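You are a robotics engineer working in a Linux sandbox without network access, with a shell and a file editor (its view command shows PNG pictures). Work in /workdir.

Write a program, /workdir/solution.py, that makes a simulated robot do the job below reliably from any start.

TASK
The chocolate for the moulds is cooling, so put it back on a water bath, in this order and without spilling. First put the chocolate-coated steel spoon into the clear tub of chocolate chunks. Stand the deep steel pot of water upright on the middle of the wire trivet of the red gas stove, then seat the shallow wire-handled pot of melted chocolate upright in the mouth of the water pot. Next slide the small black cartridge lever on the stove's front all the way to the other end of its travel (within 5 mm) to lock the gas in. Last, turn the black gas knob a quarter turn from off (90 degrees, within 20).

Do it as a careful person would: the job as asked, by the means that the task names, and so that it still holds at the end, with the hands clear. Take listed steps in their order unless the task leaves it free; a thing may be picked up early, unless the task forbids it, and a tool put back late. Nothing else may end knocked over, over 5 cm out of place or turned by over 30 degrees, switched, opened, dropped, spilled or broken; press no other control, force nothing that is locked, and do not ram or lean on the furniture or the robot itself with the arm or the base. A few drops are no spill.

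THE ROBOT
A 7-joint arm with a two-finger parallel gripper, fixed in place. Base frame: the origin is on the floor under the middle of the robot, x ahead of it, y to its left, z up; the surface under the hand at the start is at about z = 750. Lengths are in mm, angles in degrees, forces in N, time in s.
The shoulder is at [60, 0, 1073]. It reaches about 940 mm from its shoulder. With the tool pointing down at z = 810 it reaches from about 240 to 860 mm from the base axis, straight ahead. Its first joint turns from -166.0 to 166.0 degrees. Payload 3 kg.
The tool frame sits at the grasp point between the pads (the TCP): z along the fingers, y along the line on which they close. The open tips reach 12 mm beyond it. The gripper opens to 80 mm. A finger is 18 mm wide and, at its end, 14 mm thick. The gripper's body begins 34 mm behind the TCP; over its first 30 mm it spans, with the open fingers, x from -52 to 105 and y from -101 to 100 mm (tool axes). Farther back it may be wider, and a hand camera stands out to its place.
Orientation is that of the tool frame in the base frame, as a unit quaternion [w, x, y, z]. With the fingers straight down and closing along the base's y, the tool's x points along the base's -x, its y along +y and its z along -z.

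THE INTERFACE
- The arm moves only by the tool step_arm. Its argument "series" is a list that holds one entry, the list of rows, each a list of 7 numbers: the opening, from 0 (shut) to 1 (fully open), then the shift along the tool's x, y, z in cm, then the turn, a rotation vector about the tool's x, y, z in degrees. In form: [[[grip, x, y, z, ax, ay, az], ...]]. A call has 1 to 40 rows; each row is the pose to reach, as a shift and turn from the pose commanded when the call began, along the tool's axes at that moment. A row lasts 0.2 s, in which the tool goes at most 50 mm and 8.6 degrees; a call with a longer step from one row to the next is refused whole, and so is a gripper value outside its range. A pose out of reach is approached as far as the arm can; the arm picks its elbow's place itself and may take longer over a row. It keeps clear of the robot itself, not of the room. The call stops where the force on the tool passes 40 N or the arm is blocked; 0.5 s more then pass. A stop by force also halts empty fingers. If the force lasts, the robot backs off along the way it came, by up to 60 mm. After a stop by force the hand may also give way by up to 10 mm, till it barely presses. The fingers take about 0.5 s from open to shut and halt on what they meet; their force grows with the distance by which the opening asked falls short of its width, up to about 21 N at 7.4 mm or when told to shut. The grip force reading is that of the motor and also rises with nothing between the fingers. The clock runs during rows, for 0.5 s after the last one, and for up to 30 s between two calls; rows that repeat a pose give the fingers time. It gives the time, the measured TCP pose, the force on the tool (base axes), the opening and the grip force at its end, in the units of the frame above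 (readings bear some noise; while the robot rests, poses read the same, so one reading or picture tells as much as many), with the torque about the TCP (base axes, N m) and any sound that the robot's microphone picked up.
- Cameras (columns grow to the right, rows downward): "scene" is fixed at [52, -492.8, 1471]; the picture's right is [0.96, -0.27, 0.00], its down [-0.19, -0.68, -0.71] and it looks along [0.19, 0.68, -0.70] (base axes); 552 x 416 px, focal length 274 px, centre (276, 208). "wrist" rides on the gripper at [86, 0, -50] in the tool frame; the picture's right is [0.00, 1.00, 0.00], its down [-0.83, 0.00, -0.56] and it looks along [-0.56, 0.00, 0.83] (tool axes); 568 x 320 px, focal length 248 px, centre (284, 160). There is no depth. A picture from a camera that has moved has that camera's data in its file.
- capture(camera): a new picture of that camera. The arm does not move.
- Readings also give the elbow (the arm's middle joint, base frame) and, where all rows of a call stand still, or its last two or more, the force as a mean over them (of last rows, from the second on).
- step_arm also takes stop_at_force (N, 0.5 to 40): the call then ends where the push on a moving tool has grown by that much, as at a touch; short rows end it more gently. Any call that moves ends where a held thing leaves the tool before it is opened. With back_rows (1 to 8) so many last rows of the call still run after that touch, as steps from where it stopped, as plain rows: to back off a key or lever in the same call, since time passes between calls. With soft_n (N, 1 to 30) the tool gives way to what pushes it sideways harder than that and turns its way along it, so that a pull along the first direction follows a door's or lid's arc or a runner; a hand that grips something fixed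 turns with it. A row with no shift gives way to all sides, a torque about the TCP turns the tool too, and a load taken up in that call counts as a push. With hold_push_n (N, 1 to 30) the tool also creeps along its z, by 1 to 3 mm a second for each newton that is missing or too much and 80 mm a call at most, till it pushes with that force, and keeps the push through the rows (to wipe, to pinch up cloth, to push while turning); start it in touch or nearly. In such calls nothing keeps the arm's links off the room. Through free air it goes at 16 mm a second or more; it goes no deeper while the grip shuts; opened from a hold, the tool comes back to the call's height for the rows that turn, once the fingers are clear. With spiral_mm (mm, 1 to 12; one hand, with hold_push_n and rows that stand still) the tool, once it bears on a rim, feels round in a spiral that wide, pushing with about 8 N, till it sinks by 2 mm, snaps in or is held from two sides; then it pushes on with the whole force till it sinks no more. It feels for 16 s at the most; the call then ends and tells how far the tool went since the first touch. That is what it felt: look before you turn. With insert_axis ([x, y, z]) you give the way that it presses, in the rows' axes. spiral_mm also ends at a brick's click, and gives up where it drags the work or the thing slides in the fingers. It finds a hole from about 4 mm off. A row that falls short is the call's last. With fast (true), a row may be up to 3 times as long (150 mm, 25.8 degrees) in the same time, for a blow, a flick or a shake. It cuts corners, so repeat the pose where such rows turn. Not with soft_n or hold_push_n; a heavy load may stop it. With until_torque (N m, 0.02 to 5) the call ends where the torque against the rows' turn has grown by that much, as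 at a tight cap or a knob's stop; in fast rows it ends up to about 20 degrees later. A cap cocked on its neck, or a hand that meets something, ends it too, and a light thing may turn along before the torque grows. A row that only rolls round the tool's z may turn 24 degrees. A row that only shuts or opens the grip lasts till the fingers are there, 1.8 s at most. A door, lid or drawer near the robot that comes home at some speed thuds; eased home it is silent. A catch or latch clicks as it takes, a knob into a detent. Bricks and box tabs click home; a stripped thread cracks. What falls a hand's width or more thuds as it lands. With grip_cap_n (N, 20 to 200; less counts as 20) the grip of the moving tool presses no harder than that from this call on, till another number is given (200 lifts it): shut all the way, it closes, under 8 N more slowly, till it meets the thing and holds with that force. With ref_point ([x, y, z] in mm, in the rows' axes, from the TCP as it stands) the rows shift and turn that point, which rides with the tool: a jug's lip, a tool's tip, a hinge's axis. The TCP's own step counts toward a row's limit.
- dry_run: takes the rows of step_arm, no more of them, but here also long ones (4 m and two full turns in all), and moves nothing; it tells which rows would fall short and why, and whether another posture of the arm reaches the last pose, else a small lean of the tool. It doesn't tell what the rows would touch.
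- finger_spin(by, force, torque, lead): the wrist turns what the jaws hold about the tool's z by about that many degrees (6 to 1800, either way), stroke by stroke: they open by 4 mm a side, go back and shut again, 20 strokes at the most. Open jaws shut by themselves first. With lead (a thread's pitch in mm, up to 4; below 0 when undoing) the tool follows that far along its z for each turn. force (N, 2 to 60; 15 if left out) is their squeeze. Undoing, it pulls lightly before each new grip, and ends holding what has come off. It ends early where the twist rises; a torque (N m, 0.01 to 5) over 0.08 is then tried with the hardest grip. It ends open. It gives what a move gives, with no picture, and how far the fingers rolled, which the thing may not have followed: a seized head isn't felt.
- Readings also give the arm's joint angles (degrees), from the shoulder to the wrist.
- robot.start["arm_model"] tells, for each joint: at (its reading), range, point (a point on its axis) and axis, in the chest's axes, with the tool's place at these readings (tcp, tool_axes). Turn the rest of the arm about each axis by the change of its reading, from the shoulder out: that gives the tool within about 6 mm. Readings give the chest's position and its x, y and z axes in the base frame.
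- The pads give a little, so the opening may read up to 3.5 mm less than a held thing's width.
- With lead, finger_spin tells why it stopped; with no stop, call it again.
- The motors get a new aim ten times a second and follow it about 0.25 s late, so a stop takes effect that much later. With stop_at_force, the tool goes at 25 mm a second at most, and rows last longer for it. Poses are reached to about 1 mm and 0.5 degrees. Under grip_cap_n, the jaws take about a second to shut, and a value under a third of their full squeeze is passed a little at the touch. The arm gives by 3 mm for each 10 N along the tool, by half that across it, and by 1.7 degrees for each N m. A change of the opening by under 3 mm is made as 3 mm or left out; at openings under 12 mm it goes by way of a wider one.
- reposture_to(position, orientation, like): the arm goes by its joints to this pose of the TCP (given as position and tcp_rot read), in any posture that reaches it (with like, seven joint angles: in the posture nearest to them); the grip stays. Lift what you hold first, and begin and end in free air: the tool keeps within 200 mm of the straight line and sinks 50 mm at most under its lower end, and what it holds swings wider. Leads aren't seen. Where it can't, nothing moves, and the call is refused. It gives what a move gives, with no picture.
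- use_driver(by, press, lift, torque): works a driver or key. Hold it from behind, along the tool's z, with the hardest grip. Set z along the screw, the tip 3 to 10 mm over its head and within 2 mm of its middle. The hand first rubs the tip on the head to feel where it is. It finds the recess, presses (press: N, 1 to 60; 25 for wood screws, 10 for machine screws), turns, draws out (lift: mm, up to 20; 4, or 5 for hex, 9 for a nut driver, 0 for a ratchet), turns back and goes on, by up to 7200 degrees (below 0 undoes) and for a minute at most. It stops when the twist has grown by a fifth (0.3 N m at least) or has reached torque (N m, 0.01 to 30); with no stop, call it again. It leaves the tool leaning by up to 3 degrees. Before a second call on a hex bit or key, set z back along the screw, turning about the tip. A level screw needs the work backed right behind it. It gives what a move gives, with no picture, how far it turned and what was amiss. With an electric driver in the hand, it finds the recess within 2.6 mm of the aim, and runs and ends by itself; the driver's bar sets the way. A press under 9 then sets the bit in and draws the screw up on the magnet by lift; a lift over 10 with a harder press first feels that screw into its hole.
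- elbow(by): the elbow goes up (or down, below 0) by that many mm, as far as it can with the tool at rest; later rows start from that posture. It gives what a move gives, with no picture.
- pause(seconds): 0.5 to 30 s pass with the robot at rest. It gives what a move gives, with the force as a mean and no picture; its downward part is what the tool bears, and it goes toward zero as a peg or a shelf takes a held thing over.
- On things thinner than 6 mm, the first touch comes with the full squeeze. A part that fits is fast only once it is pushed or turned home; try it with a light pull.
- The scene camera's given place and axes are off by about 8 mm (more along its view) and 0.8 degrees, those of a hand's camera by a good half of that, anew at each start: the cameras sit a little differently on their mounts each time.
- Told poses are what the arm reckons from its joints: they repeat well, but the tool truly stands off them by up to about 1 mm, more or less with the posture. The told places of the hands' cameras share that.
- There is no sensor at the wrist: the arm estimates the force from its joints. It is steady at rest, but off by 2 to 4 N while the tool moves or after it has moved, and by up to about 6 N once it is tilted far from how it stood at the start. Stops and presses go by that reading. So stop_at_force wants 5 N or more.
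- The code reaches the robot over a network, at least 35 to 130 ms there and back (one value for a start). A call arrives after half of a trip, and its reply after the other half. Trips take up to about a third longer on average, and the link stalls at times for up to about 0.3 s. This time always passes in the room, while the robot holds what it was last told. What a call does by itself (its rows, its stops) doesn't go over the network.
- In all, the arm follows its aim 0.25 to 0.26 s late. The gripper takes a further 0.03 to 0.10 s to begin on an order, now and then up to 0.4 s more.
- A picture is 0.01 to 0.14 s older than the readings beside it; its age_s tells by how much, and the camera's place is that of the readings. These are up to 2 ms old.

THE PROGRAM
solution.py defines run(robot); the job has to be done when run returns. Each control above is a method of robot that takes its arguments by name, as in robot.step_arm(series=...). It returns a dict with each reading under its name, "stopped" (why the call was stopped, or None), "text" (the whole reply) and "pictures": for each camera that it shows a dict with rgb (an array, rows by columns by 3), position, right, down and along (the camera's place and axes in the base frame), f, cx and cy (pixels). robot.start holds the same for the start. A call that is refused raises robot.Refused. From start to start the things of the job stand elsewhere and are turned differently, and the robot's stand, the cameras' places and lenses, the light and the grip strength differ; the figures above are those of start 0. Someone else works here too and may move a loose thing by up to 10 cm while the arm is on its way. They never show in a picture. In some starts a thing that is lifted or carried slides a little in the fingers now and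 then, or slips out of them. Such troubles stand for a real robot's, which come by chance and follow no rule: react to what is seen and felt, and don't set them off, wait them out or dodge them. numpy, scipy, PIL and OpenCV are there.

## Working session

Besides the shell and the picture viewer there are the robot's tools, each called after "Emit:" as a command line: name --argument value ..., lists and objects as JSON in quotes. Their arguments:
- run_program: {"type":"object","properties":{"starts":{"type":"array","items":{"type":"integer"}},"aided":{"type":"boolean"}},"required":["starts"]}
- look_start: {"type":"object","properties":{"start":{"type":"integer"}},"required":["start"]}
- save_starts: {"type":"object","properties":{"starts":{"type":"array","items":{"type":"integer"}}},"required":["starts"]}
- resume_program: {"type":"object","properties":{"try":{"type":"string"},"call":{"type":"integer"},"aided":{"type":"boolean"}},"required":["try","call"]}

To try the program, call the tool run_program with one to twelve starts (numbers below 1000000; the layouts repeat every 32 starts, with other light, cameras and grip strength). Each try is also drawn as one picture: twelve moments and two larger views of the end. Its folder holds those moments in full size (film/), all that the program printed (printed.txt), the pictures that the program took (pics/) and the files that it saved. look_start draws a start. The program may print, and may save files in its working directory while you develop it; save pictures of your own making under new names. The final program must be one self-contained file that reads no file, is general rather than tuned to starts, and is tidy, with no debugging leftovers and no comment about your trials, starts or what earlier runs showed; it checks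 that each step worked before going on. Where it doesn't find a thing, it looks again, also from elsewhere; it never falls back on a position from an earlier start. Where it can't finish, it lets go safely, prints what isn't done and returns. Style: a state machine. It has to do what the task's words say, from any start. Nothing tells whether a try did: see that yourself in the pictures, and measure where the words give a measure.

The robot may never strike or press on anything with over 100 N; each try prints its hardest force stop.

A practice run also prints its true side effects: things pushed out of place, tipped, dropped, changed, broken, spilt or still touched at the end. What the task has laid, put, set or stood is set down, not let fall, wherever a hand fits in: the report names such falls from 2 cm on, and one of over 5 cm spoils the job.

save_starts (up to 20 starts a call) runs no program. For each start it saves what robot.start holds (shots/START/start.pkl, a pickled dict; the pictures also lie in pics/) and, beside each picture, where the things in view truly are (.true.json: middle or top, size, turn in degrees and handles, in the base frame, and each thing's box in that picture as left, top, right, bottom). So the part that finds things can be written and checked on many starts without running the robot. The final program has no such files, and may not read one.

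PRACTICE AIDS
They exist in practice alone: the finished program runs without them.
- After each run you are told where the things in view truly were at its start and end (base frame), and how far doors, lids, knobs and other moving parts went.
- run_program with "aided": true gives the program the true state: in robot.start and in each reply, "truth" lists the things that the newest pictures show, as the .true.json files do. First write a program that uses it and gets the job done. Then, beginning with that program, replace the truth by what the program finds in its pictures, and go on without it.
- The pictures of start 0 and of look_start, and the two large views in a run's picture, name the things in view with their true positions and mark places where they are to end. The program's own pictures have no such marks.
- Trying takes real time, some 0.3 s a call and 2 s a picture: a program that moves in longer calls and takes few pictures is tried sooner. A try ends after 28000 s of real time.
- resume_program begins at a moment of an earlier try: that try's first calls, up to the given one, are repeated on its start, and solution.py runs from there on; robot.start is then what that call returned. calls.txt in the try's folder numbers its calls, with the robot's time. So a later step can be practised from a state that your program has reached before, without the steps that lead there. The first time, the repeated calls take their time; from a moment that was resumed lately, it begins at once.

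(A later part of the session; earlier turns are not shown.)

Emit:
run_program --starts '[4000,4101,4202,4303,4404,4505,4606,4707,4808,4909,5010,5111]'

```text
start 4000: the program ran to its end; ended at 267 s after 143 calls; force stops 0; side effects: none; picture: runs/029_start4000/film.png
truly, at the start (base frame, mm): dessert spoon middle [628.0, 99.0, 764.0], turned -89.0 degrees; chocolate chunk tub middle [844.0, 346.0, 794.0], turned -84.0 degrees; steel water pot middle [349.0, -246.0, 797.0], turned 167.0 degrees; stove trivet top [806.0, 1.0, 865.0], turned -90.0 degrees; melting pot middle [588.0, 393.0, 784.0], turned -100.0 degrees; water bath top [353.0, -228.0, 790.0], turned -171.0 degrees; cartridge lever middle [669.0, -163.0, 818.0], slid to 0.0 (shut 0.0, open 34.0); gas knob middle [669.0, -107.0, 798.0], turned to 0.0 degrees (shut 0.0, open 170.0); filled mould middle [589.0, 225.0, 753.0], turned 2.0 degrees
truly, at the end (base frame, mm): dessert spoon middle [841.0, 347.0, 825.0], turned -97.0 degrees; chocolate chunk tub middle [844.0, 346.0, 794.0], turned -85.0 degrees; steel water pot middle [809.0, 21.0, 912.0], turned 0.0 degrees; melting pot middle [776.0, 22.0, 946.0], turned -121.0 degrees; cartridge lever middle [669.0, -163.0, 784.0], slid to 34.0 (shut 0.0, open 34.0); gas knob middle [669.0, -107.0, 798.0], turned to 89.9 degrees (shut 0.0, open 170.0); chopping board middle [608.0, -75.0, 754.0], turned -93.0 degrees; cartridge cover middle [816.0, -160.0, 832.0], turned to -0.0 degrees (shut 0.0, open 100.0); wire trivet middle [812.0, 10.0, 853.0], turned -90.0 degrees; foil wrapper middle [668.0, -327.0, 751.0], its own corners [[619.0, -319.0, 751.0], [647.0, -372.0, 751.0], [717.0, -335.0, 750.0], [689.0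, -282.0, 751.0]], 100% lying open; foil wrapper middle [671.0, -333.0, 751.0], its own corners [[621.0, -337.0, 751.0], [661.0, -382.0, 751.0], [721.0, -329.0, 751.0], [681.0, -284.0, 751.0]], 100% lying open; foil wrapper middle [674.0, -335.0, 751.0], its own corners [[624.0, -333.0, 751.0], [658.0, -382.0, 751.0], [724.0, -337.0, 751.0], [690.0, -288.0, 751.0]], 100% lying open; portable gas stove middle [810.0, -27.0, 806.0], turned -91.0 degrees; gas cartridge middle [824.0, -150.0, 803.0], turned -91.0 degrees; label sheet middle [703.0, -366.0, 750.0], its own corners [[501.0, -222.0, 750.0], [507.0, -519.0, 751.0], [905.0, -510.0, 750.0], [899.0, -213.0, 750.0]], 100% lying open; filled mould middle [589.0, 225.0, 753.0], turned 2.0 degrees
truly, parts that move: cartridge lever slides from 0 (shut) to 34 (open) mm: 0 at the start, 0 to 34 on the way, 34 at the end; gas knob turns from 0 (shut) to 170 (open) degrees: 0 at the start, 0 to 89.9 on the way, 89.9 at the end; cartridge cover turns from 0 (shut) to 100 (open) degrees: -0 at the start, -0 to -0 on the way, -0 at the end
Done.

start 4101: the program ran to its end; ended at 269 s after 144 calls; force stops 0; side effects: none; picture: runs/029_start4101/film.png
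truly, at the start (base frame, mm): dessert spoon middle [628.0, 99.0, 764.0], turned -89.0 degrees; chocolate chunk tub middle [844.0, 345.0, 794.0], turned -85.0 degrees; steel water pot middle [333.0, -244.0, 797.0], turned 149.0 degrees; stove trivet top [806.0, 1.0, 865.0], turned -90.0 degrees; melting pot middle [589.0, 392.0, 784.0], turned -100.0 degrees; water bath top [343.0, -228.0, 790.0], turned 171.0 degrees; cartridge lever middle [669.0, -163.0, 818.0], slid to 0.0 (shut 0.0, open 34.0); gas knob middle [669.0, -107.0, 798.0], turned to 0.0 degrees (shut 0.0, open 170.0)
truly, at the end (base frame, mm): dessert spoon middle [840.0, 346.0, 825.0], turned -97.0 degrees; chocolate chunk tub middle [844.0, 345.0, 794.0], turned -85.0 degrees; steel water pot middle [809.0, 22.0, 912.0], turned -1.0 degrees; melting pot middle [776.0, 24.0, 947.0], turned -120.0 degrees; cartridge lever middle [669.0, -163.0, 784.0], slid to 34.0 (shut 0.0, open 34.0); gas knob middle [669.0, -107.0, 798.0], turned to 90.1 degrees (shut 0.0, open 170.0); chopping board middle [608.0, -75.0, 754.0], turned -93.0 degrees; cartridge cover middle [817.0, -160.0, 832.0], turned to -0.0 degrees (shut 0.0, open 100.0); foil wrapper middle [668.0, -327.0, 751.0], its own corners [[619.0, -319.0, 751.0], [647.0, -372.0, 751.0], [717.0, -335.0, 750.0], [689.0, -282.0, 751.0]], 100% lying open; wire trivet middle [812.0, 9.0, 853.0], turned -90.0 degrees; foil wrapper middle [671.0, -333.0, 751.0], its own corners [[621.0, -337.0, 751.0], [660.0, -382.0, 751.0], [721.0, -330.0, 751.0], [681.0, -284.0, 751.0]], 100% lying open; foil wrapper middle [674.0, -335.0, 751.0], its own corners [[624.0, -333.0, 751.0], [658.0, -382.0, 751.0], [724.0, -338.0, 751.0], [690.0, -288.0, 751.0]],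 100% lying open; portable gas stove middle [810.0, -28.0, 806.0], turned -91.0 degrees; gas cartridge middle [824.0, -150.0, 803.0], turned -91.0 degrees; label sheet middle [703.0, -366.0, 750.0], its own corners [[501.0, -222.0, 750.0], [507.0, -519.0, 751.0], [905.0, -510.0, 750.0], [899.0, -214.0, 750.0]], 100% lying open; filled mould middle [589.0, 225.0, 753.0], turned 2.0 degrees
truly, parts that move: cartridge lever slides from 0 (shut) to 34 (open) mm: 0 at the start, 0 to 34 on the way, 34 at the end; gas knob turns from 0 (shut) to 170 (open) degrees: 0 at the start, 0 to 90.1 on the way, 90.1 at the end; cartridge cover turns from 0 (shut) to 100 (open) degrees: -0 at the start, -0 to -0 on the way, -0 at the end
Done.

start 4202: the program ran to its end; ended at 276 s after 144 calls; force stops 0; side effects: none; picture: runs/029_start4202/film.png
truly, at the start (base frame, mm): dessert spoon middle [678.0, -151.0, 764.0], turned -89.0 degrees; chocolate chunk tub middle [894.0, 95.0, 794.0], turned -85.0 degrees; steel water pot middle [303.0, -172.0, 797.0], turned -4.0 degrees; stove trivet top [856.0, -249.0, 865.0], turned -90.0 degrees; melting pot middle [639.0, 142.0, 784.0], turned -100.0 degrees; gas knob middle [719.0, -357.0, 798.0], turned to 0.0 degrees (shut 0.0, open 170.0)
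truly, at the end (base frame, mm): dessert spoon middle [890.0, 98.0, 825.0], turned -95.0 degrees; chocolate chunk tub middle [894.0, 95.0, 794.0], turned -85.0 degrees; steel water pot middle [854.0, -263.0, 912.0], turned 161.0 degrees; stove trivet top [856.0, -249.0, 865.0], turned -90.0 degrees; melting pot middle [827.0, -226.0, 946.0], turned -120.0 degrees; cartridge lever middle [719.0, -413.0, 784.0], slid to 34.0 (shut 0.0, open 34.0); gas knob middle [719.0, -357.0, 798.0], turned to 90.3 degrees (shut 0.0, open 170.0); chopping board middle [658.0, -325.0, 754.0], turned -93.0 degrees; cartridge cover middle [866.0, -410.0, 832.0], turned to -0.0 degrees (shut 0.0, open 100.0); foil wrapper middle [718.0, -577.0, 751.0], its own corners [[668.0, -569.0, 751.0], [697.0, -622.0, 751.0], [767.0, -585.0, 750.0], [739.0, -532.0, 751.0]], 100% lying open; wire trivet middle [862.0, -241.0, 853.0], turned -90.0 degrees; foil wrapper middle [721.0, -583.0, 751.0], its own corners [[671.0, -587.0, 751.0], [710.0, -632.0, 751.0], [771.0, -580.0, 751.0], [731.0, -534.0, 751.0]], 100% lying open; foil wrapper middle [724.0, -585.0, 751.0], its own corners [[674.0, -583.0, 751.0], [708.0, -632.0, 751.0], [774.0, -588.0, 751.0], [740.0, -538.0, 751.0]], 100% lying open; portable gas stove middle [860.0, -277.0, 806.0], turned -91.0 degrees; gas cartridge middle [874.0, -400.0, 803.0], turned -91.0 degrees; label sheet middle [753.0, -616.0, 750.0], its own corners [[551.0, -472.0, 750.0], [557.0, -769.0, 751.0], [955.0, -760.0, 750.0], [949.0, -464.0, 750.0]], 100% lying open
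truly, parts that move: gas knob turns from 0 (shut) to 170 (open) degrees: 0 at the start, 0 to 90.3 on the way, 90.3 at the end; cartridge lever slides from 0 (shut) to 34 (open) mm: 0 at the start, 0 to 34 on the way, 34 at the end; cartridge cover turns from 0 (shut) to 100 (open) degrees: -0 at the start, -0 to -0 on the way, -0 at the end
Done.

start 4303: the program ran to its end; ended at 261 s after 145 calls; force stops 0; side effects: none; picture: runs/029_start4303/film.png
truly, at the start (base frame, mm): dessert spoon middle [678.0, 49.0, 764.0], turned -89.0 degrees; chocolate chunk tub middle [894.0, 296.0, 794.0], turned -84.0 degrees; steel water pot middle [344.0, -136.0, 797.0], turned 85.0 degrees; stove trivet top [856.0, -49.0, 865.0], turned -90.0 degrees; melting pot middle [638.0, 343.0, 784.0], turned -100.0 degrees; water bath top [363.0, -138.0, 790.0], turned 107.0 degrees; cartridge lever middle [719.0, -213.0, 818.0], slid to 0.0 (shut 0.0, open 34.0); gas knob middle [719.0, -157.0, 798.0], turned to 0.0 degrees (shut 0.0, open 170.0)
truly, at the end (base frame, mm): dessert spoon middle [891.0, 297.0, 825.0], turned -97.0 degrees; chocolate chunk tub middle [894.0, 296.0, 794.0], turned -85.0 degrees; steel water pot middle [860.0, -27.0, 912.0], turned -5.0 degrees; melting pot middle [825.0, -25.0, 947.0], turned -120.0 degrees; cartridge lever middle [719.0, -213.0, 784.0], slid to 34.0 (shut 0.0, open 34.0); gas knob middle [719.0, -157.0, 798.0], turned to 90.0 degrees (shut 0.0, open 170.0); chopping board middle [658.0, -125.0, 754.0], turned -93.0 degrees; cartridge cover middle [866.0, -210.0, 832.0], turned to -0.0 degrees (shut 0.0, open 100.0); foil wrapper middle [718.0, -377.0, 751.0], its own corners [[669.0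, -369.0, 751.0], [697.0, -422.0, 751.0], [767.0, -385.0, 750.0], [739.0, -332.0, 751.0]], 100% lying open; wire trivet middle [862.0, -40.0, 853.0], turned -90.0 degrees; foil wrapper middle [721.0, -383.0, 751.0], its own corners [[671.0, -387.0, 751.0], [711.0, -432.0, 751.0], [771.0, -379.0, 751.0], [731.0, -334.0, 751.0]], 100% lying open; foil wrapper middle [724.0, -385.0, 751.0], its own corners [[674.0, -383.0, 751.0], [708.0, -432.0, 751.0], [774.0, -387.0, 751.0], [740.0, -338.0, 751.0]], 100% lying open; portable gas stove middle [860.0, -77.0, 806.0], turned -91.0 degrees; gas cartridge middle [874.0, -200.0, 803.0], turned 89.0 degrees; label sheet middle [753.0, -416.0, 750.0], its own corners [[551.0, -272.0, 750.0], [557.0, -569.0, 751.0], [955.0, -560.0, 750.0], [949.0, -263.0, 750.0]], 100% lying open; filled mould middle [639.0, 175.0, 753.0], turned 2.0 degrees
truly, parts that move: cartridge lever slides from 0 (shut) to 34 (open) mm: 0 at the start, 0 to 34 on the way, 34 at the end; gas knob turns from 0 (shut) to 170 (open) degrees: 0 at the start, 0 to 90.2 on the way, 90 at the end; cartridge cover turns from 0 (shut) to 100 (open) degrees: -0 at the start, -0 to -0 on the way, -0 at the end
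Done.

start 4404: the program ran to its end; ended at 275 s after 144 calls; force stops 0; side effects: none; picture: runs/029_start4404/film.png
truly, at the start (base frame, mm): dessert spoon middle [628.0, 99.0, 764.0], turned -89.0 degrees; chocolate chunk tub middle [844.0, 345.0, 794.0], turned -85.0 degrees; steel water pot middle [295.0, -179.0, 797.0], turned 163.0 degrees; stove trivet top [806.0, 1.0, 865.0], turned -90.0 degrees; melting pot middle [589.0, 392.0, 784.0], turned -100.0 degrees; water bath top [300.0, -161.0, 790.0], turned -175.0 degrees; cartridge lever middle [669.0, -163.0, 818.0], slid to 0.0 (shut 0.0, open 34.0); gas knob middle [669.0, -107.0, 798.0], turned to 0.0 degrees (shut 0.0, open 170.0); chopping board middle [608.0, -75.0, 754.0], turned -93.0 degrees; wire trivet middle [812.0, 9.0, 853.0], turned -90.0 degrees; cartridge cover middle [817.0, -160.0, 832.0], turned to -0.0 degrees (shut 0.0, open 100.0); portable gas stove middle [810.0, -28.0, 806.0], turned -91.0 degrees; gas cartridge middle [824.0, -150.0, 802.0], turned -91.0 degrees; foil wrapper middle [668.0, -327.0, 751.0], its own corners [[619.0, -319.0, 751.0], [647.0, -372.0, 751.0], [717.0, -335.0, 750.0], [689.0, -282.0, 751.0]], 100% lying open; foil wrapper middle [671.0, -333.0, 751.0], its own corners [[621.0, -337.0, 751.0], [660.0, -382.0, 751.0], [721.0, -330.0, 751.0], [681.0, -284.0, 751.0]], 100% lying open; foil wrapper middle [674.0, -335.0, 751.0], its own corners [[624.0, -333.0, 751.0], [658.0, -382.0, 751.0], [724.0, -338.0, 751.0], [690.0, -288.0, 751.0]], 100% lying open
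truly, at the end (base frame, mm): dessert spoon middle [841.0, 348.0, 825.0], turned -97.0 degrees; chocolate chunk tub middle [844.0, 345.0, 794.0], turned -85.0 degrees; steel water pot middle [809.0, 23.0, 912.0], turned 8.0 degrees; stove trivet top [806.0, 1.0, 865.0], turned -90.0 degrees; melting pot middle [779.0, 24.0, 946.0], turned -120.0 degrees; cartridge lever middle [669.0, -163.0, 784.0], slid to 34.0 (shut 0.0, open 34.0); gas knob middle [669.0, -107.0, 798.0], turned to 90.1 degrees (shut 0.0, open 170.0); chopping board middle [608.0, -75.0, 754.0], turned -93.0 degrees; cartridge cover middle [816.0, -160.0, 832.0], turned to -0.0 degrees (shut 0.0, open 100.0); foil wrapper middle [668.0, -327.0, 751.0], its own corners [[619.0, -319.0, 751.0], [647.0, -372.0, 751.0], [717.0, -335.0, 750.0], [689.0, -282.0, 751.0]], 100% lying open; wire trivet middle [812.0, 9.0, 853.0], turned -90.0 degrees; foil wrapper middle [671.0, -333.0, 751.0], its own corners [[621.0, -337.0, 751.0], [660.0, -382.0, 751.0], [721.0, -330.0, 751.0], [681.0, -284.0, 751.0]], 100% lying open; foil wrapper middle [674.0, -335.0, 751.0], its own corners [[624.0, -333.0, 751.0], [658.0, -382.0, 751.0], [724.0, -338.0, 751.0], [690.0, -288.0, 751.0]], 100% lying open; portable gas stove middle [810.0, -27.0, 806.0], turned -91.0 degrees; gas cartridge middle [824.0, -150.0, 803.0], turned -91.0 degrees; label sheet middle [703.0, -366.0, 750.0], its own corners [[501.0, -222.0, 750.0], [507.0, -519.0, 751.0], [905.0, -510.0, 750.0], [899.0, -214.0, 750.0]], 100% lying open
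truly, parts that move: cartridge lever slides from 0 (shut) to 34 (open) mm: 0 at the start, 0 to 34 on the way, 34 at the end; gas knob turns from 0 (shut) to 170 (open) degrees: 0 at the start, 0 to 90.1 on the way, 90.1 at the end; cartridge cover turns from 0 (shut) to 100 (open) degrees: -0 at the start, -0 to -0 on the way, -0 at the end
Done.

start 4505: the program ran to its end; ended at 341 s after 181 calls; force stops 0; side effects: none; picture: runs/029_start4505/film.png
truly, at the start (base frame, mm): dessert spoon middle [628.0, -1.0, 764.0], turned -89.0 degrees; chocolate chunk tub middle [844.0, 245.0, 794.0], turned -85.0 degrees; steel water pot middle [385.0, -316.0, 797.0], turned 64.0 degrees; stove trivet top [806.0, -99.0, 865.0], turned -90.0 degrees; melting pot middle [589.0, 292.0, 784.0], turned -100.0 degrees; water bath top [402.0, -324.0, 790.0], turned 86.0 degrees; cartridge lever middle [669.0, -263.0, 818.0], slid to 0.0 (shut 0.0, open 34.0); gas knob middle [669.0, -207.0, 798.0], turned to 0.0 degrees (shut 0.0, open 170.0); filled mould middle [589.0, 125.0, 753.0], turned 2.0 degrees
truly, at the end (base frame, mm): dessert spoon middle [840.0, 247.0, 825.0], turned -97.0 degrees; chocolate chunk tub middle [844.0, 245.0, 794.0], turned -85.0 degrees; steel water pot middle [816.0, -81.0, 912.0], turned -11.0 degrees; stove trivet top [806.0, -99.0, 865.0], turned -90.0 degrees; melting pot middle [780.0, -80.0, 946.0], turned -121.0 degrees; cartridge lever middle [669.0, -263.0, 784.0], slid to 34.0 (shut 0.0, open 34.0); gas knob middle [669.0, -207.0, 798.0], turned to 90.3 degrees (shut 0.0, open 170.0); chopping board middle [608.0, -175.0, 754.0], turned -93.0 degrees; cartridge cover middle [817.0, -260.0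, 832.0], turned to -0.0 degrees (shut 0.0, open 100.0); foil wrapper middle [668.0, -427.0, 751.0], its own corners [[619.0, -419.0, 751.0], [647.0, -472.0, 751.0], [717.0, -435.0, 750.0], [689.0, -382.0, 751.0]], 100% lying open; foil wrapper middle [671.0, -433.0, 751.0], its own corners [[621.0, -437.0, 751.0], [660.0, -482.0, 751.0], [721.0, -430.0, 751.0], [681.0, -384.0, 751.0]], 100% lying open; wire trivet middle [812.0, -91.0, 853.0], turned -90.0 degrees; foil wrapper middle [674.0, -435.0, 751.0], its own corners [[624.0, -433.0, 751.0], [658.0, -482.0, 751.0], [724.0, -438.0, 751.0], [690.0, -388.0, 751.0]], 100% lying open; portable gas stove middle [810.0, -128.0, 806.0], turned -91.0 degrees; gas cartridge middle [824.0, -250.0, 803.0], turned 89.0 degrees; label sheet middle [703.0, -466.0, 750.0], its own corners [[501.0, -322.0, 750.0], [507.0, -619.0, 751.0], [905.0, -610.0, 750.0], [899.0, -314.0, 750.0]], 100% lying open
truly, parts that move: cartridge lever slides from 0 (shut) to 34 (open) mm: 0 at the start, 0 to 34 on the way, 34 at the end; gas knob turns from 0 (shut) to 170 (open) degrees: 0 at the start, 0 to 90.3 on the way, 90.3 at the end; cartridge cover turns from 0 (shut) to 100 (open) degrees: -0 at the start, -0 to -0 on the way, -0 at the end
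take_melting_pot: a move was stopped: stopped in row 8: the held thing left the tool; the commanded pose is now the measured one
take_melting_pot: a move was stopped: stopped in row 6: the held thing left the tool; the commanded pose is now the measured one
Done.

start 4606: the program ran to its end; ended at 272 s after 144 calls; force stops 0; side effects: none; picture: runs/029_start4606/film.png
truly, at the start (base frame, mm): dessert spoon middle [628.0, 99.0, 764.0], turned -89.0 degrees; chocolate chunk tub middle [844.0, 345.0, 794.0], turned -85.0 degrees; steel water pot middle [429.0, 77.0, 797.0], turned -157.0 degrees; stove trivet top [806.0, 1.0, 865.0], turned -90.0 degrees; melting pot middle [589.0, 392.0, 784.0], turned -100.0 degrees; water bath top [422.0, 94.0, 790.0], turned -135.0 degrees; cartridge lever middle [669.0, -163.0, 818.0], slid to 0.0 (shut 0.0, open 34.0); gas knob middle [669.0, -107.0, 798.0], turned to 0.0 degrees (shut 0.0, open 170.0); filled mould middle [589.0, 225.0, 753.0], turned 2.0 degrees
truly, at the end (base frame, mm): dessert spoon middle [843.0, 348.0, 825.0], turned -99.0 degrees; chocolate chunk tub middle [844.0, 345.0, 794.0], turned -85.0 degrees; steel water pot middle [809.0, 19.0, 912.0], turned 1.0 degrees; melting pot middle [777.0, 20.0, 946.0], turned -120.0 degrees; cartridge lever middle [669.0, -163.0, 784.0], slid to 34.0 (shut 0.0, open 34.0); gas knob middle [669.0, -107.0, 798.0], turned to 90.4 degrees (shut 0.0, open 170.0); chopping board middle [608.0, -75.0, 754.0], turned -93.0 degrees; cartridge cover middle [816.0, -160.0, 832.0], turned to -0.0 degrees (shut 0.0, open 100.0); foil wrapper middle [668.0, -327.0, 751.0], its own corners [[619.0, -319.0, 751.0], [647.0, -372.0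, 751.0], [717.0, -335.0, 750.0], [689.0, -282.0, 751.0]], 100% lying open; wire trivet middle [812.0, 10.0, 853.0], turned -90.0 degrees; foil wrapper middle [671.0, -333.0, 751.0], its own corners [[621.0, -337.0, 751.0], [660.0, -382.0, 751.0], [721.0, -330.0, 751.0], [681.0, -284.0, 751.0]], 100% lying open; foil wrapper middle [674.0, -335.0, 751.0], its own corners [[624.0, -333.0, 751.0], [658.0, -382.0, 751.0], [724.0, -338.0, 751.0], [690.0, -288.0, 751.0]], 100% lying open; portable gas stove middle [810.0, -27.0, 806.0], turned -91.0 degrees; gas cartridge middle [824.0, -150.0, 803.0], turned 89.0 degrees; label sheet middle [703.0, -366.0, 750.0], its own corners [[501.0, -222.0, 750.0], [507.0, -519.0, 751.0], [905.0, -510.0, 750.0], [899.0, -214.0, 750.0]], 100% lying open; filled mould middle [589.0, 225.0, 753.0], turned 2.0 degrees
truly, parts that move: cartridge lever slides from 0 (shut) to 34 (open) mm: 0 at the start, 0 to 34 on the way, 34 at the end; gas knob turns from 0 (shut) to 170 (open) degrees: 0 at the start, 0 to 90.4 on the way, 90.4 at the end; cartridge cover turns from 0 (shut) to 100 (open) degrees: -0 at the start, -0 to -0 on the way, -0 at the end
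Done.

start 4707: the program ran to its end; ended at 255 s after 146 calls; force stops 0; side effects: none; picture: runs/029_start4707/film.png
truly, at the start (base frame, mm): dessert spoon middle [628.0, 149.0, 764.0], turned -89.0 degrees; chocolate chunk tub middle [844.0, 395.0, 794.0], turned -85.0 degrees; steel water pot middle [406.0, -97.0, 797.0], turned -116.0 degrees; stove trivet top [806.0, 51.0, 865.0], turned -90.0 degrees; melting pot middle [589.0, 442.0, 784.0], turned -100.0 degrees; water bath top [389.0, -89.0, 790.0], turned -94.0 degrees; cartridge lever middle [669.0, -113.0, 818.0], slid to 0.0 (shut 0.0, open 34.0); gas knob middle [669.0, -57.0, 798.0], turned to 0.0 degrees (shut 0.0, open 170.0)
truly, at the end (base frame, mm): dessert spoon middle [846.0, 400.0, 825.0], turned -102.0 degrees; chocolate chunk tub middle [844.0, 395.0, 794.0], turned -85.0 degrees; steel water pot middle [806.0, 71.0, 912.0], turned 13.0 degrees; melting pot middle [778.0, 73.0, 946.0], turned -122.0 degrees; cartridge lever middle [669.0, -113.0, 784.0], slid to 34.0 (shut 0.0, open 34.0); gas knob middle [669.0, -57.0, 798.0], turned to 90.2 degrees (shut 0.0, open 170.0); chopping board middle [608.0, -25.0, 754.0], turned -93.0 degrees; cartridge cover middle [817.0, -110.0, 832.0], turned to -0.0 degrees (shut 0.0, open 100.0); foil wrapper middle [668.0, -277.0, 751.0], its own corners [[619.0, -269.0, 751.0], [647.0, -322.0, 751.0], [717.0, -285.0, 750.0], [689.0, -232.0, 751.0]], 100% lying open; wire trivet middle [812.0, 59.0, 853.0], turned -90.0 degrees; foil wrapper middle [671.0, -283.0, 751.0], its own corners [[621.0, -287.0, 751.0], [660.0, -332.0, 751.0], [721.0, -280.0, 751.0], [681.0, -234.0, 751.0]], 100% lying open; foil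 wrapper middle [674.0, -285.0, 751.0], its own corners [[624.0, -283.0, 751.0], [658.0, -332.0, 751.0], [724.0, -288.0, 751.0], [690.0, -238.0, 751.0]], 100% lying open; portable gas stove middle [810.0, 22.0, 806.0], turned -91.0 degrees; gas cartridge middle [824.0, -100.0, 803.0], turned -91.0 degrees; label sheet middle [703.0, -316.0, 750.0], its own corners [[501.0, -172.0, 750.0], [507.0, -469.0, 751.0], [905.0, -460.0, 750.0], [899.0, -164.0, 750.0]], 100% lying open; filled mould middle [588.0, 275.0, 753.0], turned 2.0 degrees
truly, parts that move: cartridge lever slides from 0 (shut) to 34 (open) mm: 0 at the start, 0 to 34 on the way, 34 at the end; gas knob turns from 0 (shut) to 170 (open) degrees: 0 at the start, 0 to 90.2 on the way, 90.2 at the end; cartridge cover turns from 0 (shut) to 100 (open) degrees: -0 at the start, -0 to -0 on the way, -0 at the end
Done.

start 4808: the program ran to its end; ended at 260 s after 144 calls; force stops 0; side effects: none; picture: runs/029_start4808/film.png
truly, at the start (base frame, mm): dessert spoon middle [628.0, 49.0, 764.0], turned -89.0 degrees; chocolate chunk tub middle [844.0, 296.0, 794.0], turned -84.0 degrees; steel water pot middle [344.0, -257.0, 797.0], turned -57.0 degrees; stove trivet top [806.0, -49.0, 865.0], turned -90.0 degrees; melting pot middle [588.0, 343.0, 784.0], turned -100.0 degrees; cartridge lever middle [669.0, -213.0, 818.0], slid to 0.0 (shut 0.0, open 34.0); gas knob middle [669.0, -157.0, 798.0], turned to 0.0 degrees (shut 0.0, open 170.0); foil wrapper middle [668.0, -377.0, 751.0], its own corners [[619.0, -369.0, 751.0], [647.0, -422.0, 751.0], [717.0, -385.0, 750.0], [689.0, -332.0, 751.0]], 100% lying open; foil wrapper middle [671.0, -383.0, 751.0], its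 own corners [[621.0, -387.0, 751.0], [661.0, -432.0, 751.0], [721.0, -379.0, 751.0], [681.0, -334.0, 751.0]], 100% lying open; foil wrapper middle [674.0, -385.0, 751.0], its own corners [[624.0, -383.0, 751.0], [658.0, -432.0, 751.0], [724.0, -387.0, 751.0], [690.0, -338.0, 751.0]], 100% lying open; chopping board middle [608.0, -125.0, 754.0], turned -93.0 degrees
truly, at the end (base frame, mm): dessert spoon middle [841.0, 297.0, 825.0], turned -97.0 degrees; chocolate chunk tub middle [844.0, 296.0, 794.0], turned -85.0 degrees; steel water pot middle [807.0, -65.0, 912.0], turned 177.0 degrees; melting pot middle [774.0, -27.0, 946.0], turned -120.0 degrees; cartridge lever middle [669.0, -213.0, 784.0], slid to 34.0 (shut 0.0, open 34.0); gas knob middle [669.0, -157.0, 798.0], turned to 90.2 degrees (shut 0.0, open 170.0); chopping board middle [608.0, -125.0, 754.0], turned -93.0 degrees; cartridge cover middle [816.0, -210.0, 832.0], turned to -0.0 degrees (shut 0.0, open 100.0); foil wrapper middle [668.0, -377.0, 751.0], its own corners [[619.0, -369.0, 751.0], [647.0, -422.0, 751.0], [717.0, -385.0, 750.0], [689.0, -332.0, 751.0]], 100% lying open; wire trivet middle [812.0, -40.0, 853.0], turned -90.0 degrees; foil wrapper middle [671.0, -383.0, 751.0], its own corners [[621.0, -387.0, 751.0], [661.0, -432.0, 751.0], [721.0, -379.0, 751.0], [681.0, -334.0, 751.0]], 100% lying open; foil wrapper middle [674.0, -385.0, 751.0], its own corners [[624.0, -383.0, 751.0], [658.0, -432.0, 751.0], [724.0, -387.0, 751.0], [690.0, -338.0, 751.0]], 100% lying open; portable gas stove middle [810.0, -77.0, 806.0], turned -91.0 degrees; gas cartridge middle [824.0, -200.0, 803.0], turned 89.0 degrees; label sheet middle [703.0, -416.0, 750.0], its own corners [[501.0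, -272.0, 750.0], [507.0, -569.0, 751.0], [905.0, -560.0, 750.0], [899.0, -263.0, 750.0]], 100% lying open; filled mould middle [589.0, 175.0, 753.0], turned 2.0 degrees
truly, parts that move: cartridge lever slides from 0 (shut) to 34 (open) mm: 0 at the start, 0 to 34 on the way, 34 at the end; gas knob turns from 0 (shut) to 170 (open) degrees: 0 at the start, 0 to 90.2 on the way, 90.2 at the end; cartridge cover turns from 0 (shut) to 100 (open) degrees: -0 at the start, -0 to -0 on the way, -0 at the end
Done.

start 4909: the program ran to its end; ended at 266 s after 144 calls; force stops 0; side effects: none; picture: runs/029_start4909/film.png
truly, at the start (base frame, mm): dessert spoon middle [628.0, -101.0, 764.0], turned -89.0 degrees; chocolate chunk tub middle [844.0, 146.0, 794.0], turned -84.0 degrees; steel water pot middle [389.0, -403.0, 797.0], turned -124.0 degrees; stove trivet top [806.0, -199.0, 865.0], turned -90.0 degrees; melting pot middle [588.0, 193.0, 784.0], turned -100.0 degrees; water bath top [374.0, -393.0, 790.0], turned -102.0 degrees; cartridge lever middle [669.0, -363.0, 818.0], slid to 0.0 (shut 0.0, open 34.0); gas knob middle [669.0, -307.0, 798.0], turned to 0.0 degrees (shut 0.0, open 170.0); chopping board middle [608.0, -275.0, 754.0], turned -93.0 degrees; filled mould middle [589.0, 25.0, 753.0], turned 2.0 degrees; wire trivet middle [812.0, -191.0, 853.0], turned -90.0 degrees
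truly, at the end (base frame, mm): dessert spoon middle [841.0, 149.0, 825.0], turned -97.0 degrees; chocolate chunk tub middle [844.0, 146.0, 794.0], turned -85.0 degrees; steel water pot middle [803.0, -215.0, 912.0], turned 164.0 degrees; melting pot middle [773.0, -178.0, 947.0], turned -120.0 degrees; cartridge lever middle [669.0, -363.0, 784.0], slid to 34.0 (shut 0.0, open 34.0); gas knob middle [669.0, -307.0, 798.0], turned to 90.4 degrees (shut 0.0, open 170.0); chopping board middle [608.0, -275.0, 754.0], turned -93.0 degrees; cartridge cover middle [816.0, -360.0, 832.0], turned to -0.0 degrees (shut 0.0, open 100.0); foil wrapper middle [668.0, -527.0, 751.0], its own corners [[619.0, -519.0, 751.0], [647.0, -572.0, 751.0], [717.0, -535.0, 750.0], [689.0, -482.0, 751.0]], 100% lying open; wire trivet middle [812.0, -190.0, 853.0], turned -90.0 degrees; foil wrapper middle [671.0, -533.0, 751.0], its own corners [[621.0, -537.0, 751.0], [661.0, -582.0, 751.0], [721.0, -529.0, 751.0], [681.0, -484.0, 751.0]], 100% lying open; foil wrapper middle [674.0, -535.0, 751.0], its own corners [[624.0, -533.0, 751.0], [658.0, -582.0, 751.0], [724.0, -537.0, 751.0], [690.0, -488.0, 751.0]], 100% lying open; portable gas stove middle [810.0, -227.0, 806.0], turned -91.0 degrees; gas cartridge middle [824.0, -350.0, 803.0], turned 89.0 degrees; label sheet middle [703.0, -566.0, 750.0], its own corners [[501.0, -422.0, 750.0], [507.0, -719.0, 751.0], [905.0, -710.0, 750.0], [899.0, -413.0, 750.0]], 100% lying open; filled mould middle [589.0, 25.0, 753.0], turned 2.0 degrees
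truly, parts that move: cartridge lever slides from 0 (shut) to 34 (open) mm: 0 at the start, 0 to 34 on the way, 34 at the end; gas knob turns from 0 (shut) to 170 (open) degrees: 0 at the start, 0 to 90.4 on the way, 90.4 at the end; cartridge cover turns from 0 (shut) to 100 (open) degrees: -0 at the start, -0 to -0 on the way, -0 at the end
Done.

start 5010: the program ran to its end; ended at 256 s after 144 calls; force stops 0; side effects: none; picture: runs/029_start5010/film.png
truly, at the start (base frame, mm): dessert spoon middle [628.0, 99.0, 764.0], turned -89.0 degrees; chocolate chunk tub middle [844.0, 346.0, 794.0], turned -84.0 degrees; steel water pot middle [352.0, -77.0, 797.0], turned -75.0 degrees; stove trivet top [806.0, 1.0, 865.0], turned -90.0 degrees; melting pot middle [588.0, 393.0, 784.0], turned -100.0 degrees; cartridge lever middle [669.0, -163.0, 818.0], slid to 0.0 (shut 0.0, open 34.0); gas knob middle [669.0, -107.0, 798.0], turned to 0.0 degrees (shut 0.0, open 170.0); wire trivet middle [812.0, 9.0, 853.0], turned -90.0 degrees; chopping board middle [608.0, -75.0, 754.0], turned -93.0 degrees; portable gas stove middle [810.0, -27.0, 806.0], turned -91.0 degrees; cartridge cover middle [817.0, -160.0, 832.0], turned to -0.0 degrees (shut 0.0, open 100.0); filled mould middle [589.0, 225.0, 753.0], turned 2.0 degrees; gas cartridge middle [824.0, -150.0, 802.0], turned -91.0 degrees
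truly, at the end (base frame, mm): dessert spoon middle [843.0, 349.0, 825.0], turned -99.0 degrees; chocolate chunk tub middle [844.0, 345.0, 794.0], turned -85.0 degrees; steel water pot middle [807.0, -17.0, 912.0], turned 178.0 degrees; melting pot middle [776.0, 23.0, 947.0], turned -121.0 degrees; cartridge lever middle [669.0, -163.0, 784.0], slid to 34.0 (shut 0.0, open 34.0); gas knob middle [669.0, -107.0, 798.0], turned to 90.1 degrees (shut 0.0, open 170.0); chopping board middle [608.0, -75.0, 754.0], turned -93.0 degrees; cartridge cover middle [816.0, -160.0, 832.0], turned to -0.0 degrees (shut 0.0, open 100.0); foil wrapper middle [668.0, -327.0, 751.0], its own corners [[619.0, -319.0, 751.0], [647.0, -372.0, 751.0], [717.0, -335.0, 750.0], [689.0, -282.0, 751.0]], 100% lying open; wire trivet middle [812.0, 10.0, 853.0], turned -90.0 degrees; foil wrapper middle [671.0, -333.0, 751.0], its own corners [[621.0, -337.0, 751.0], [661.0, -382.0, 751.0], [721.0, -329.0, 751.0], [681.0, -284.0, 751.0]], 100% lying open; foil wrapper middle [674.0, -335.0, 751.0], its own corners [[624.0, -333.0, 751.0], [658.0, -382.0, 751.0], [724.0, -337.0, 751.0], [690.0, -288.0, 751.0]], 100% lying open; portable gas stove middle [810.0, -27.0, 806.0], turned -91.0 degrees; gas cartridge middle [824.0, -150.0, 803.0], turned -91.0 degrees; label sheet middle [703.0, -366.0, 750.0], its own corners [[501.0, -222.0, 750.0], [507.0, -519.0, 751.0], [905.0, -510.0, 750.0], [899.0, -213.0, 750.0]], 100% lying open; filled mould middle [589.0, 225.0, 753.0], turned 2.0 degrees
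truly, parts that move: cartridge lever slides from 0 (shut) to 34 (open) mm: 0 at the start, 0 to 34 on the way, 34 at the end; gas knob turns from 0 (shut) to 170 (open) degrees: 0 at the start, 0 to 90.1 on the way, 90.1 at the end; cartridge cover turns from 0 (shut) to 100 (open) degrees: -0 at the start, -0 to -0 on the way, -0 at the end
Done.

start 5111: the program ran to its end; ended at 269 s after 145 calls; force stops 0; side effects: none; picture: runs/029_start5111/film.png
truly, at the start (base frame, mm): dessert spoon middle [628.0, 99.0, 764.0], turned -89.0 degrees; chocolate chunk tub middle [844.0, 345.0, 794.0], turned -85.0 degrees; steel water pot middle [417.0, 183.0, 797.0], turned 136.0 degrees; stove trivet top [806.0, 1.0, 865.0], turned -90.0 degrees; melting pot middle [589.0, 392.0, 784.0], turned -100.0 degrees; water bath top [430.0, 196.0, 790.0], turned 158.0 degrees; cartridge lever middle [669.0, -163.0, 818.0], slid to 0.0 (shut 0.0, open 34.0); gas knob middle [669.0, -107.0, 798.0], turned to 0.0 degrees (shut 0.0, open 170.0); chopping board middle [608.0, -75.0, 754.0], turned -93.0 degrees; foil wrapper middle [668.0, -327.0, 751.0], its own corners [[619.0, -319.0, 751.0], [647.0, -372.0, 751.0], [717.0, -335.0, 750.0], [689.0, -282.0, 751.0]], 100% lying open; foil wrapper middle [671.0, -333.0, 751.0], its own corners [[621.0, -337.0, 751.0], [660.0, -382.0, 751.0], [721.0, -330.0, 751.0], [681.0, -284.0, 751.0]], 100% lying open; foil wrapper middle [674.0, -335.0, 751.0], its own corners [[624.0, -333.0, 751.0], [658.0, -382.0, 751.0], [724.0, -338.0, 751.0], [690.0, -288.0, 751.0]], 100% lying open; cartridge cover middle [817.0, -160.0, 832.0], turned to -0.0 degrees (shut 0.0, open 100.0); label sheet middle [703.0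, -366.0, 750.0], its own corners [[501.0, -222.0, 750.0], [507.0, -519.0, 751.0], [905.0, -510.0, 750.0], [899.0, -214.0, 750.0]], 100% lying open
truly, at the end (base frame, mm): dessert spoon middle [840.0, 347.0, 825.0], turned -96.0 degrees; chocolate chunk tub middle [844.0, 345.0, 794.0], turned -85.0 degrees; steel water pot middle [806.0, 23.0, 912.0], turned 2.0 degrees; melting pot middle [772.0, 25.0, 947.0], turned -120.0 degrees; cartridge lever middle [669.0, -163.0, 784.0], slid to 33.9 (shut 0.0, open 34.0); gas knob middle [669.0, -107.0, 798.0], turned to 90.1 degrees (shut 0.0, open 170.0); chopping board middle [608.0, -75.0, 754.0], turned -93.0 degrees; cartridge cover middle [816.0, -160.0, 832.0], turned to -0.0 degrees (shut 0.0, open 100.0); foil wrapper middle [668.0, -327.0, 751.0], its own corners [[619.0, -319.0, 751.0], [647.0, -372.0, 751.0], [717.0, -335.0, 750.0], [689.0, -282.0, 751.0]], 100% lying open; wire trivet middle [812.0, 10.0, 853.0], turned -90.0 degrees; foil wrapper middle [671.0, -333.0, 751.0], its own corners [[621.0, -337.0, 751.0], [660.0, -382.0, 751.0], [721.0, -330.0, 751.0], [681.0, -284.0, 751.0]], 100% lying open; foil wrapper middle [674.0, -335.0, 751.0], its own corners [[624.0, -333.0, 751.0], [658.0, -382.0, 751.0], [724.0, -338.0, 751.0], [690.0, -288.0, 751.0]], 100% lying open; portable gas stove middle [810.0, -27.0, 806.0], turned -91.0 degrees; gas cartridge middle [824.0, -150.0, 803.0], turned -91.0 degrees; label sheet middle [703.0, -366.0, 750.0], its own corners [[501.0, -222.0, 750.0], [507.0, -519.0, 751.0], [905.0, -510.0, 750.0], [899.0, -214.0, 750.0]], 100% lying open; filled mould middle [589.0, 225.0, 753.0], turned 2.0 degrees
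truly, parts that move: cartridge lever slides from 0 (shut) to 34 (open) mm: 0 at the start, 0 to 33.9 on the way, 33.9 at the end; gas knob turns from 0 (shut) to 170 (open) degrees: 0 at the start, 0 to 90.1 on the way, 90.1 at the end; cartridge cover turns from 0 (shut) to 100 (open) degrees: -0 at the start, -0 to -0 on the way, -0 at the end
Done.
```

View /workdir/runs/029_start4505/film.png

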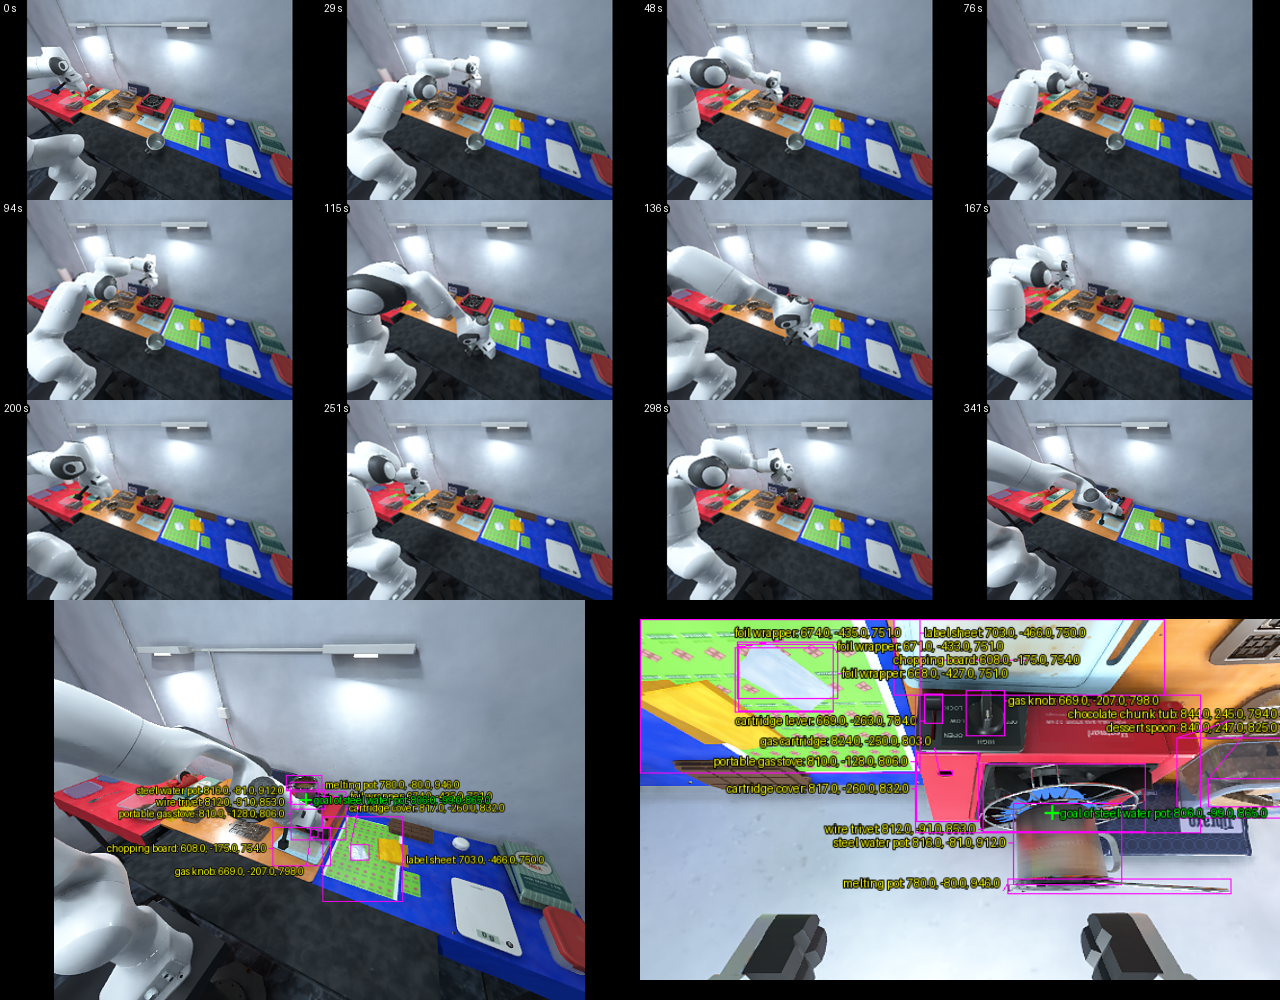

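```bash
cd /workdir && ls runs/029_start4505 runs/029_start4505/film; ls runs/029_start4505/pics | tail -5; cat tools/mont.py
```

```text
runs/029_start4505:
calls.txt
film
film.png
pics
printed.txt
solution.py

runs/029_start4505/film:
00_0s.png
01_29s.png
02_48s.png
03_76s.png
04_94s.png
05_115s.png
06_136s.png
07_167s.png
08_200s.png
09_251s.png
10_298s.png
11_341s.png
203_wrist.png
205_wrist.json
205_wrist.png
214_wrist.json
214_wrist.png
import sys,pickle,cv2,numpy as np,glob
def load(f):
    if f.endswith('.pkl'):
        return pickle.load(open(f,'rb'))['pic']['rgb'][:,:,::-1].copy()
    return cv2.imread(f)
def mont(files,out,cols=2,scale=1.5,flip=True):
    ims=[]
    for f in files:
        im=load(f) if isinstance(f,str) else f
        if flip: im=im[::-1,::-1].copy()
        im=cv2.resize(im,None,fx=scale,fy=scale,interpolation=cv2.INTER_CUBIC)
        if isinstance(f,str): cv2.putText(im,f.split('/')[-1][:-4],(5,15),0,0.5,(0,255,255),1)
        ims.append(im)
    h=max(i.shape[0] for i in ims); w=max(i.shape[1] for i in ims)
    ims=[cv2.copyMakeBorder(i,0,h-i.shape[0],0,w-i.shape[1],0) for i in ims]
    while len(ims)%cols: ims.append(np.zeros_like(ims[0]))
    cv2.imwrite(out,np.vstack([np.hstack(ims[i:i+cols]) for i in range(0,len(ims),cols)]))
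if __name__=='__main__':
    mont(sys.argv[5:],sys.argv[1],int(sys.argv[2]),float(sys.argv[3]),int(sys.argv[4]))
```

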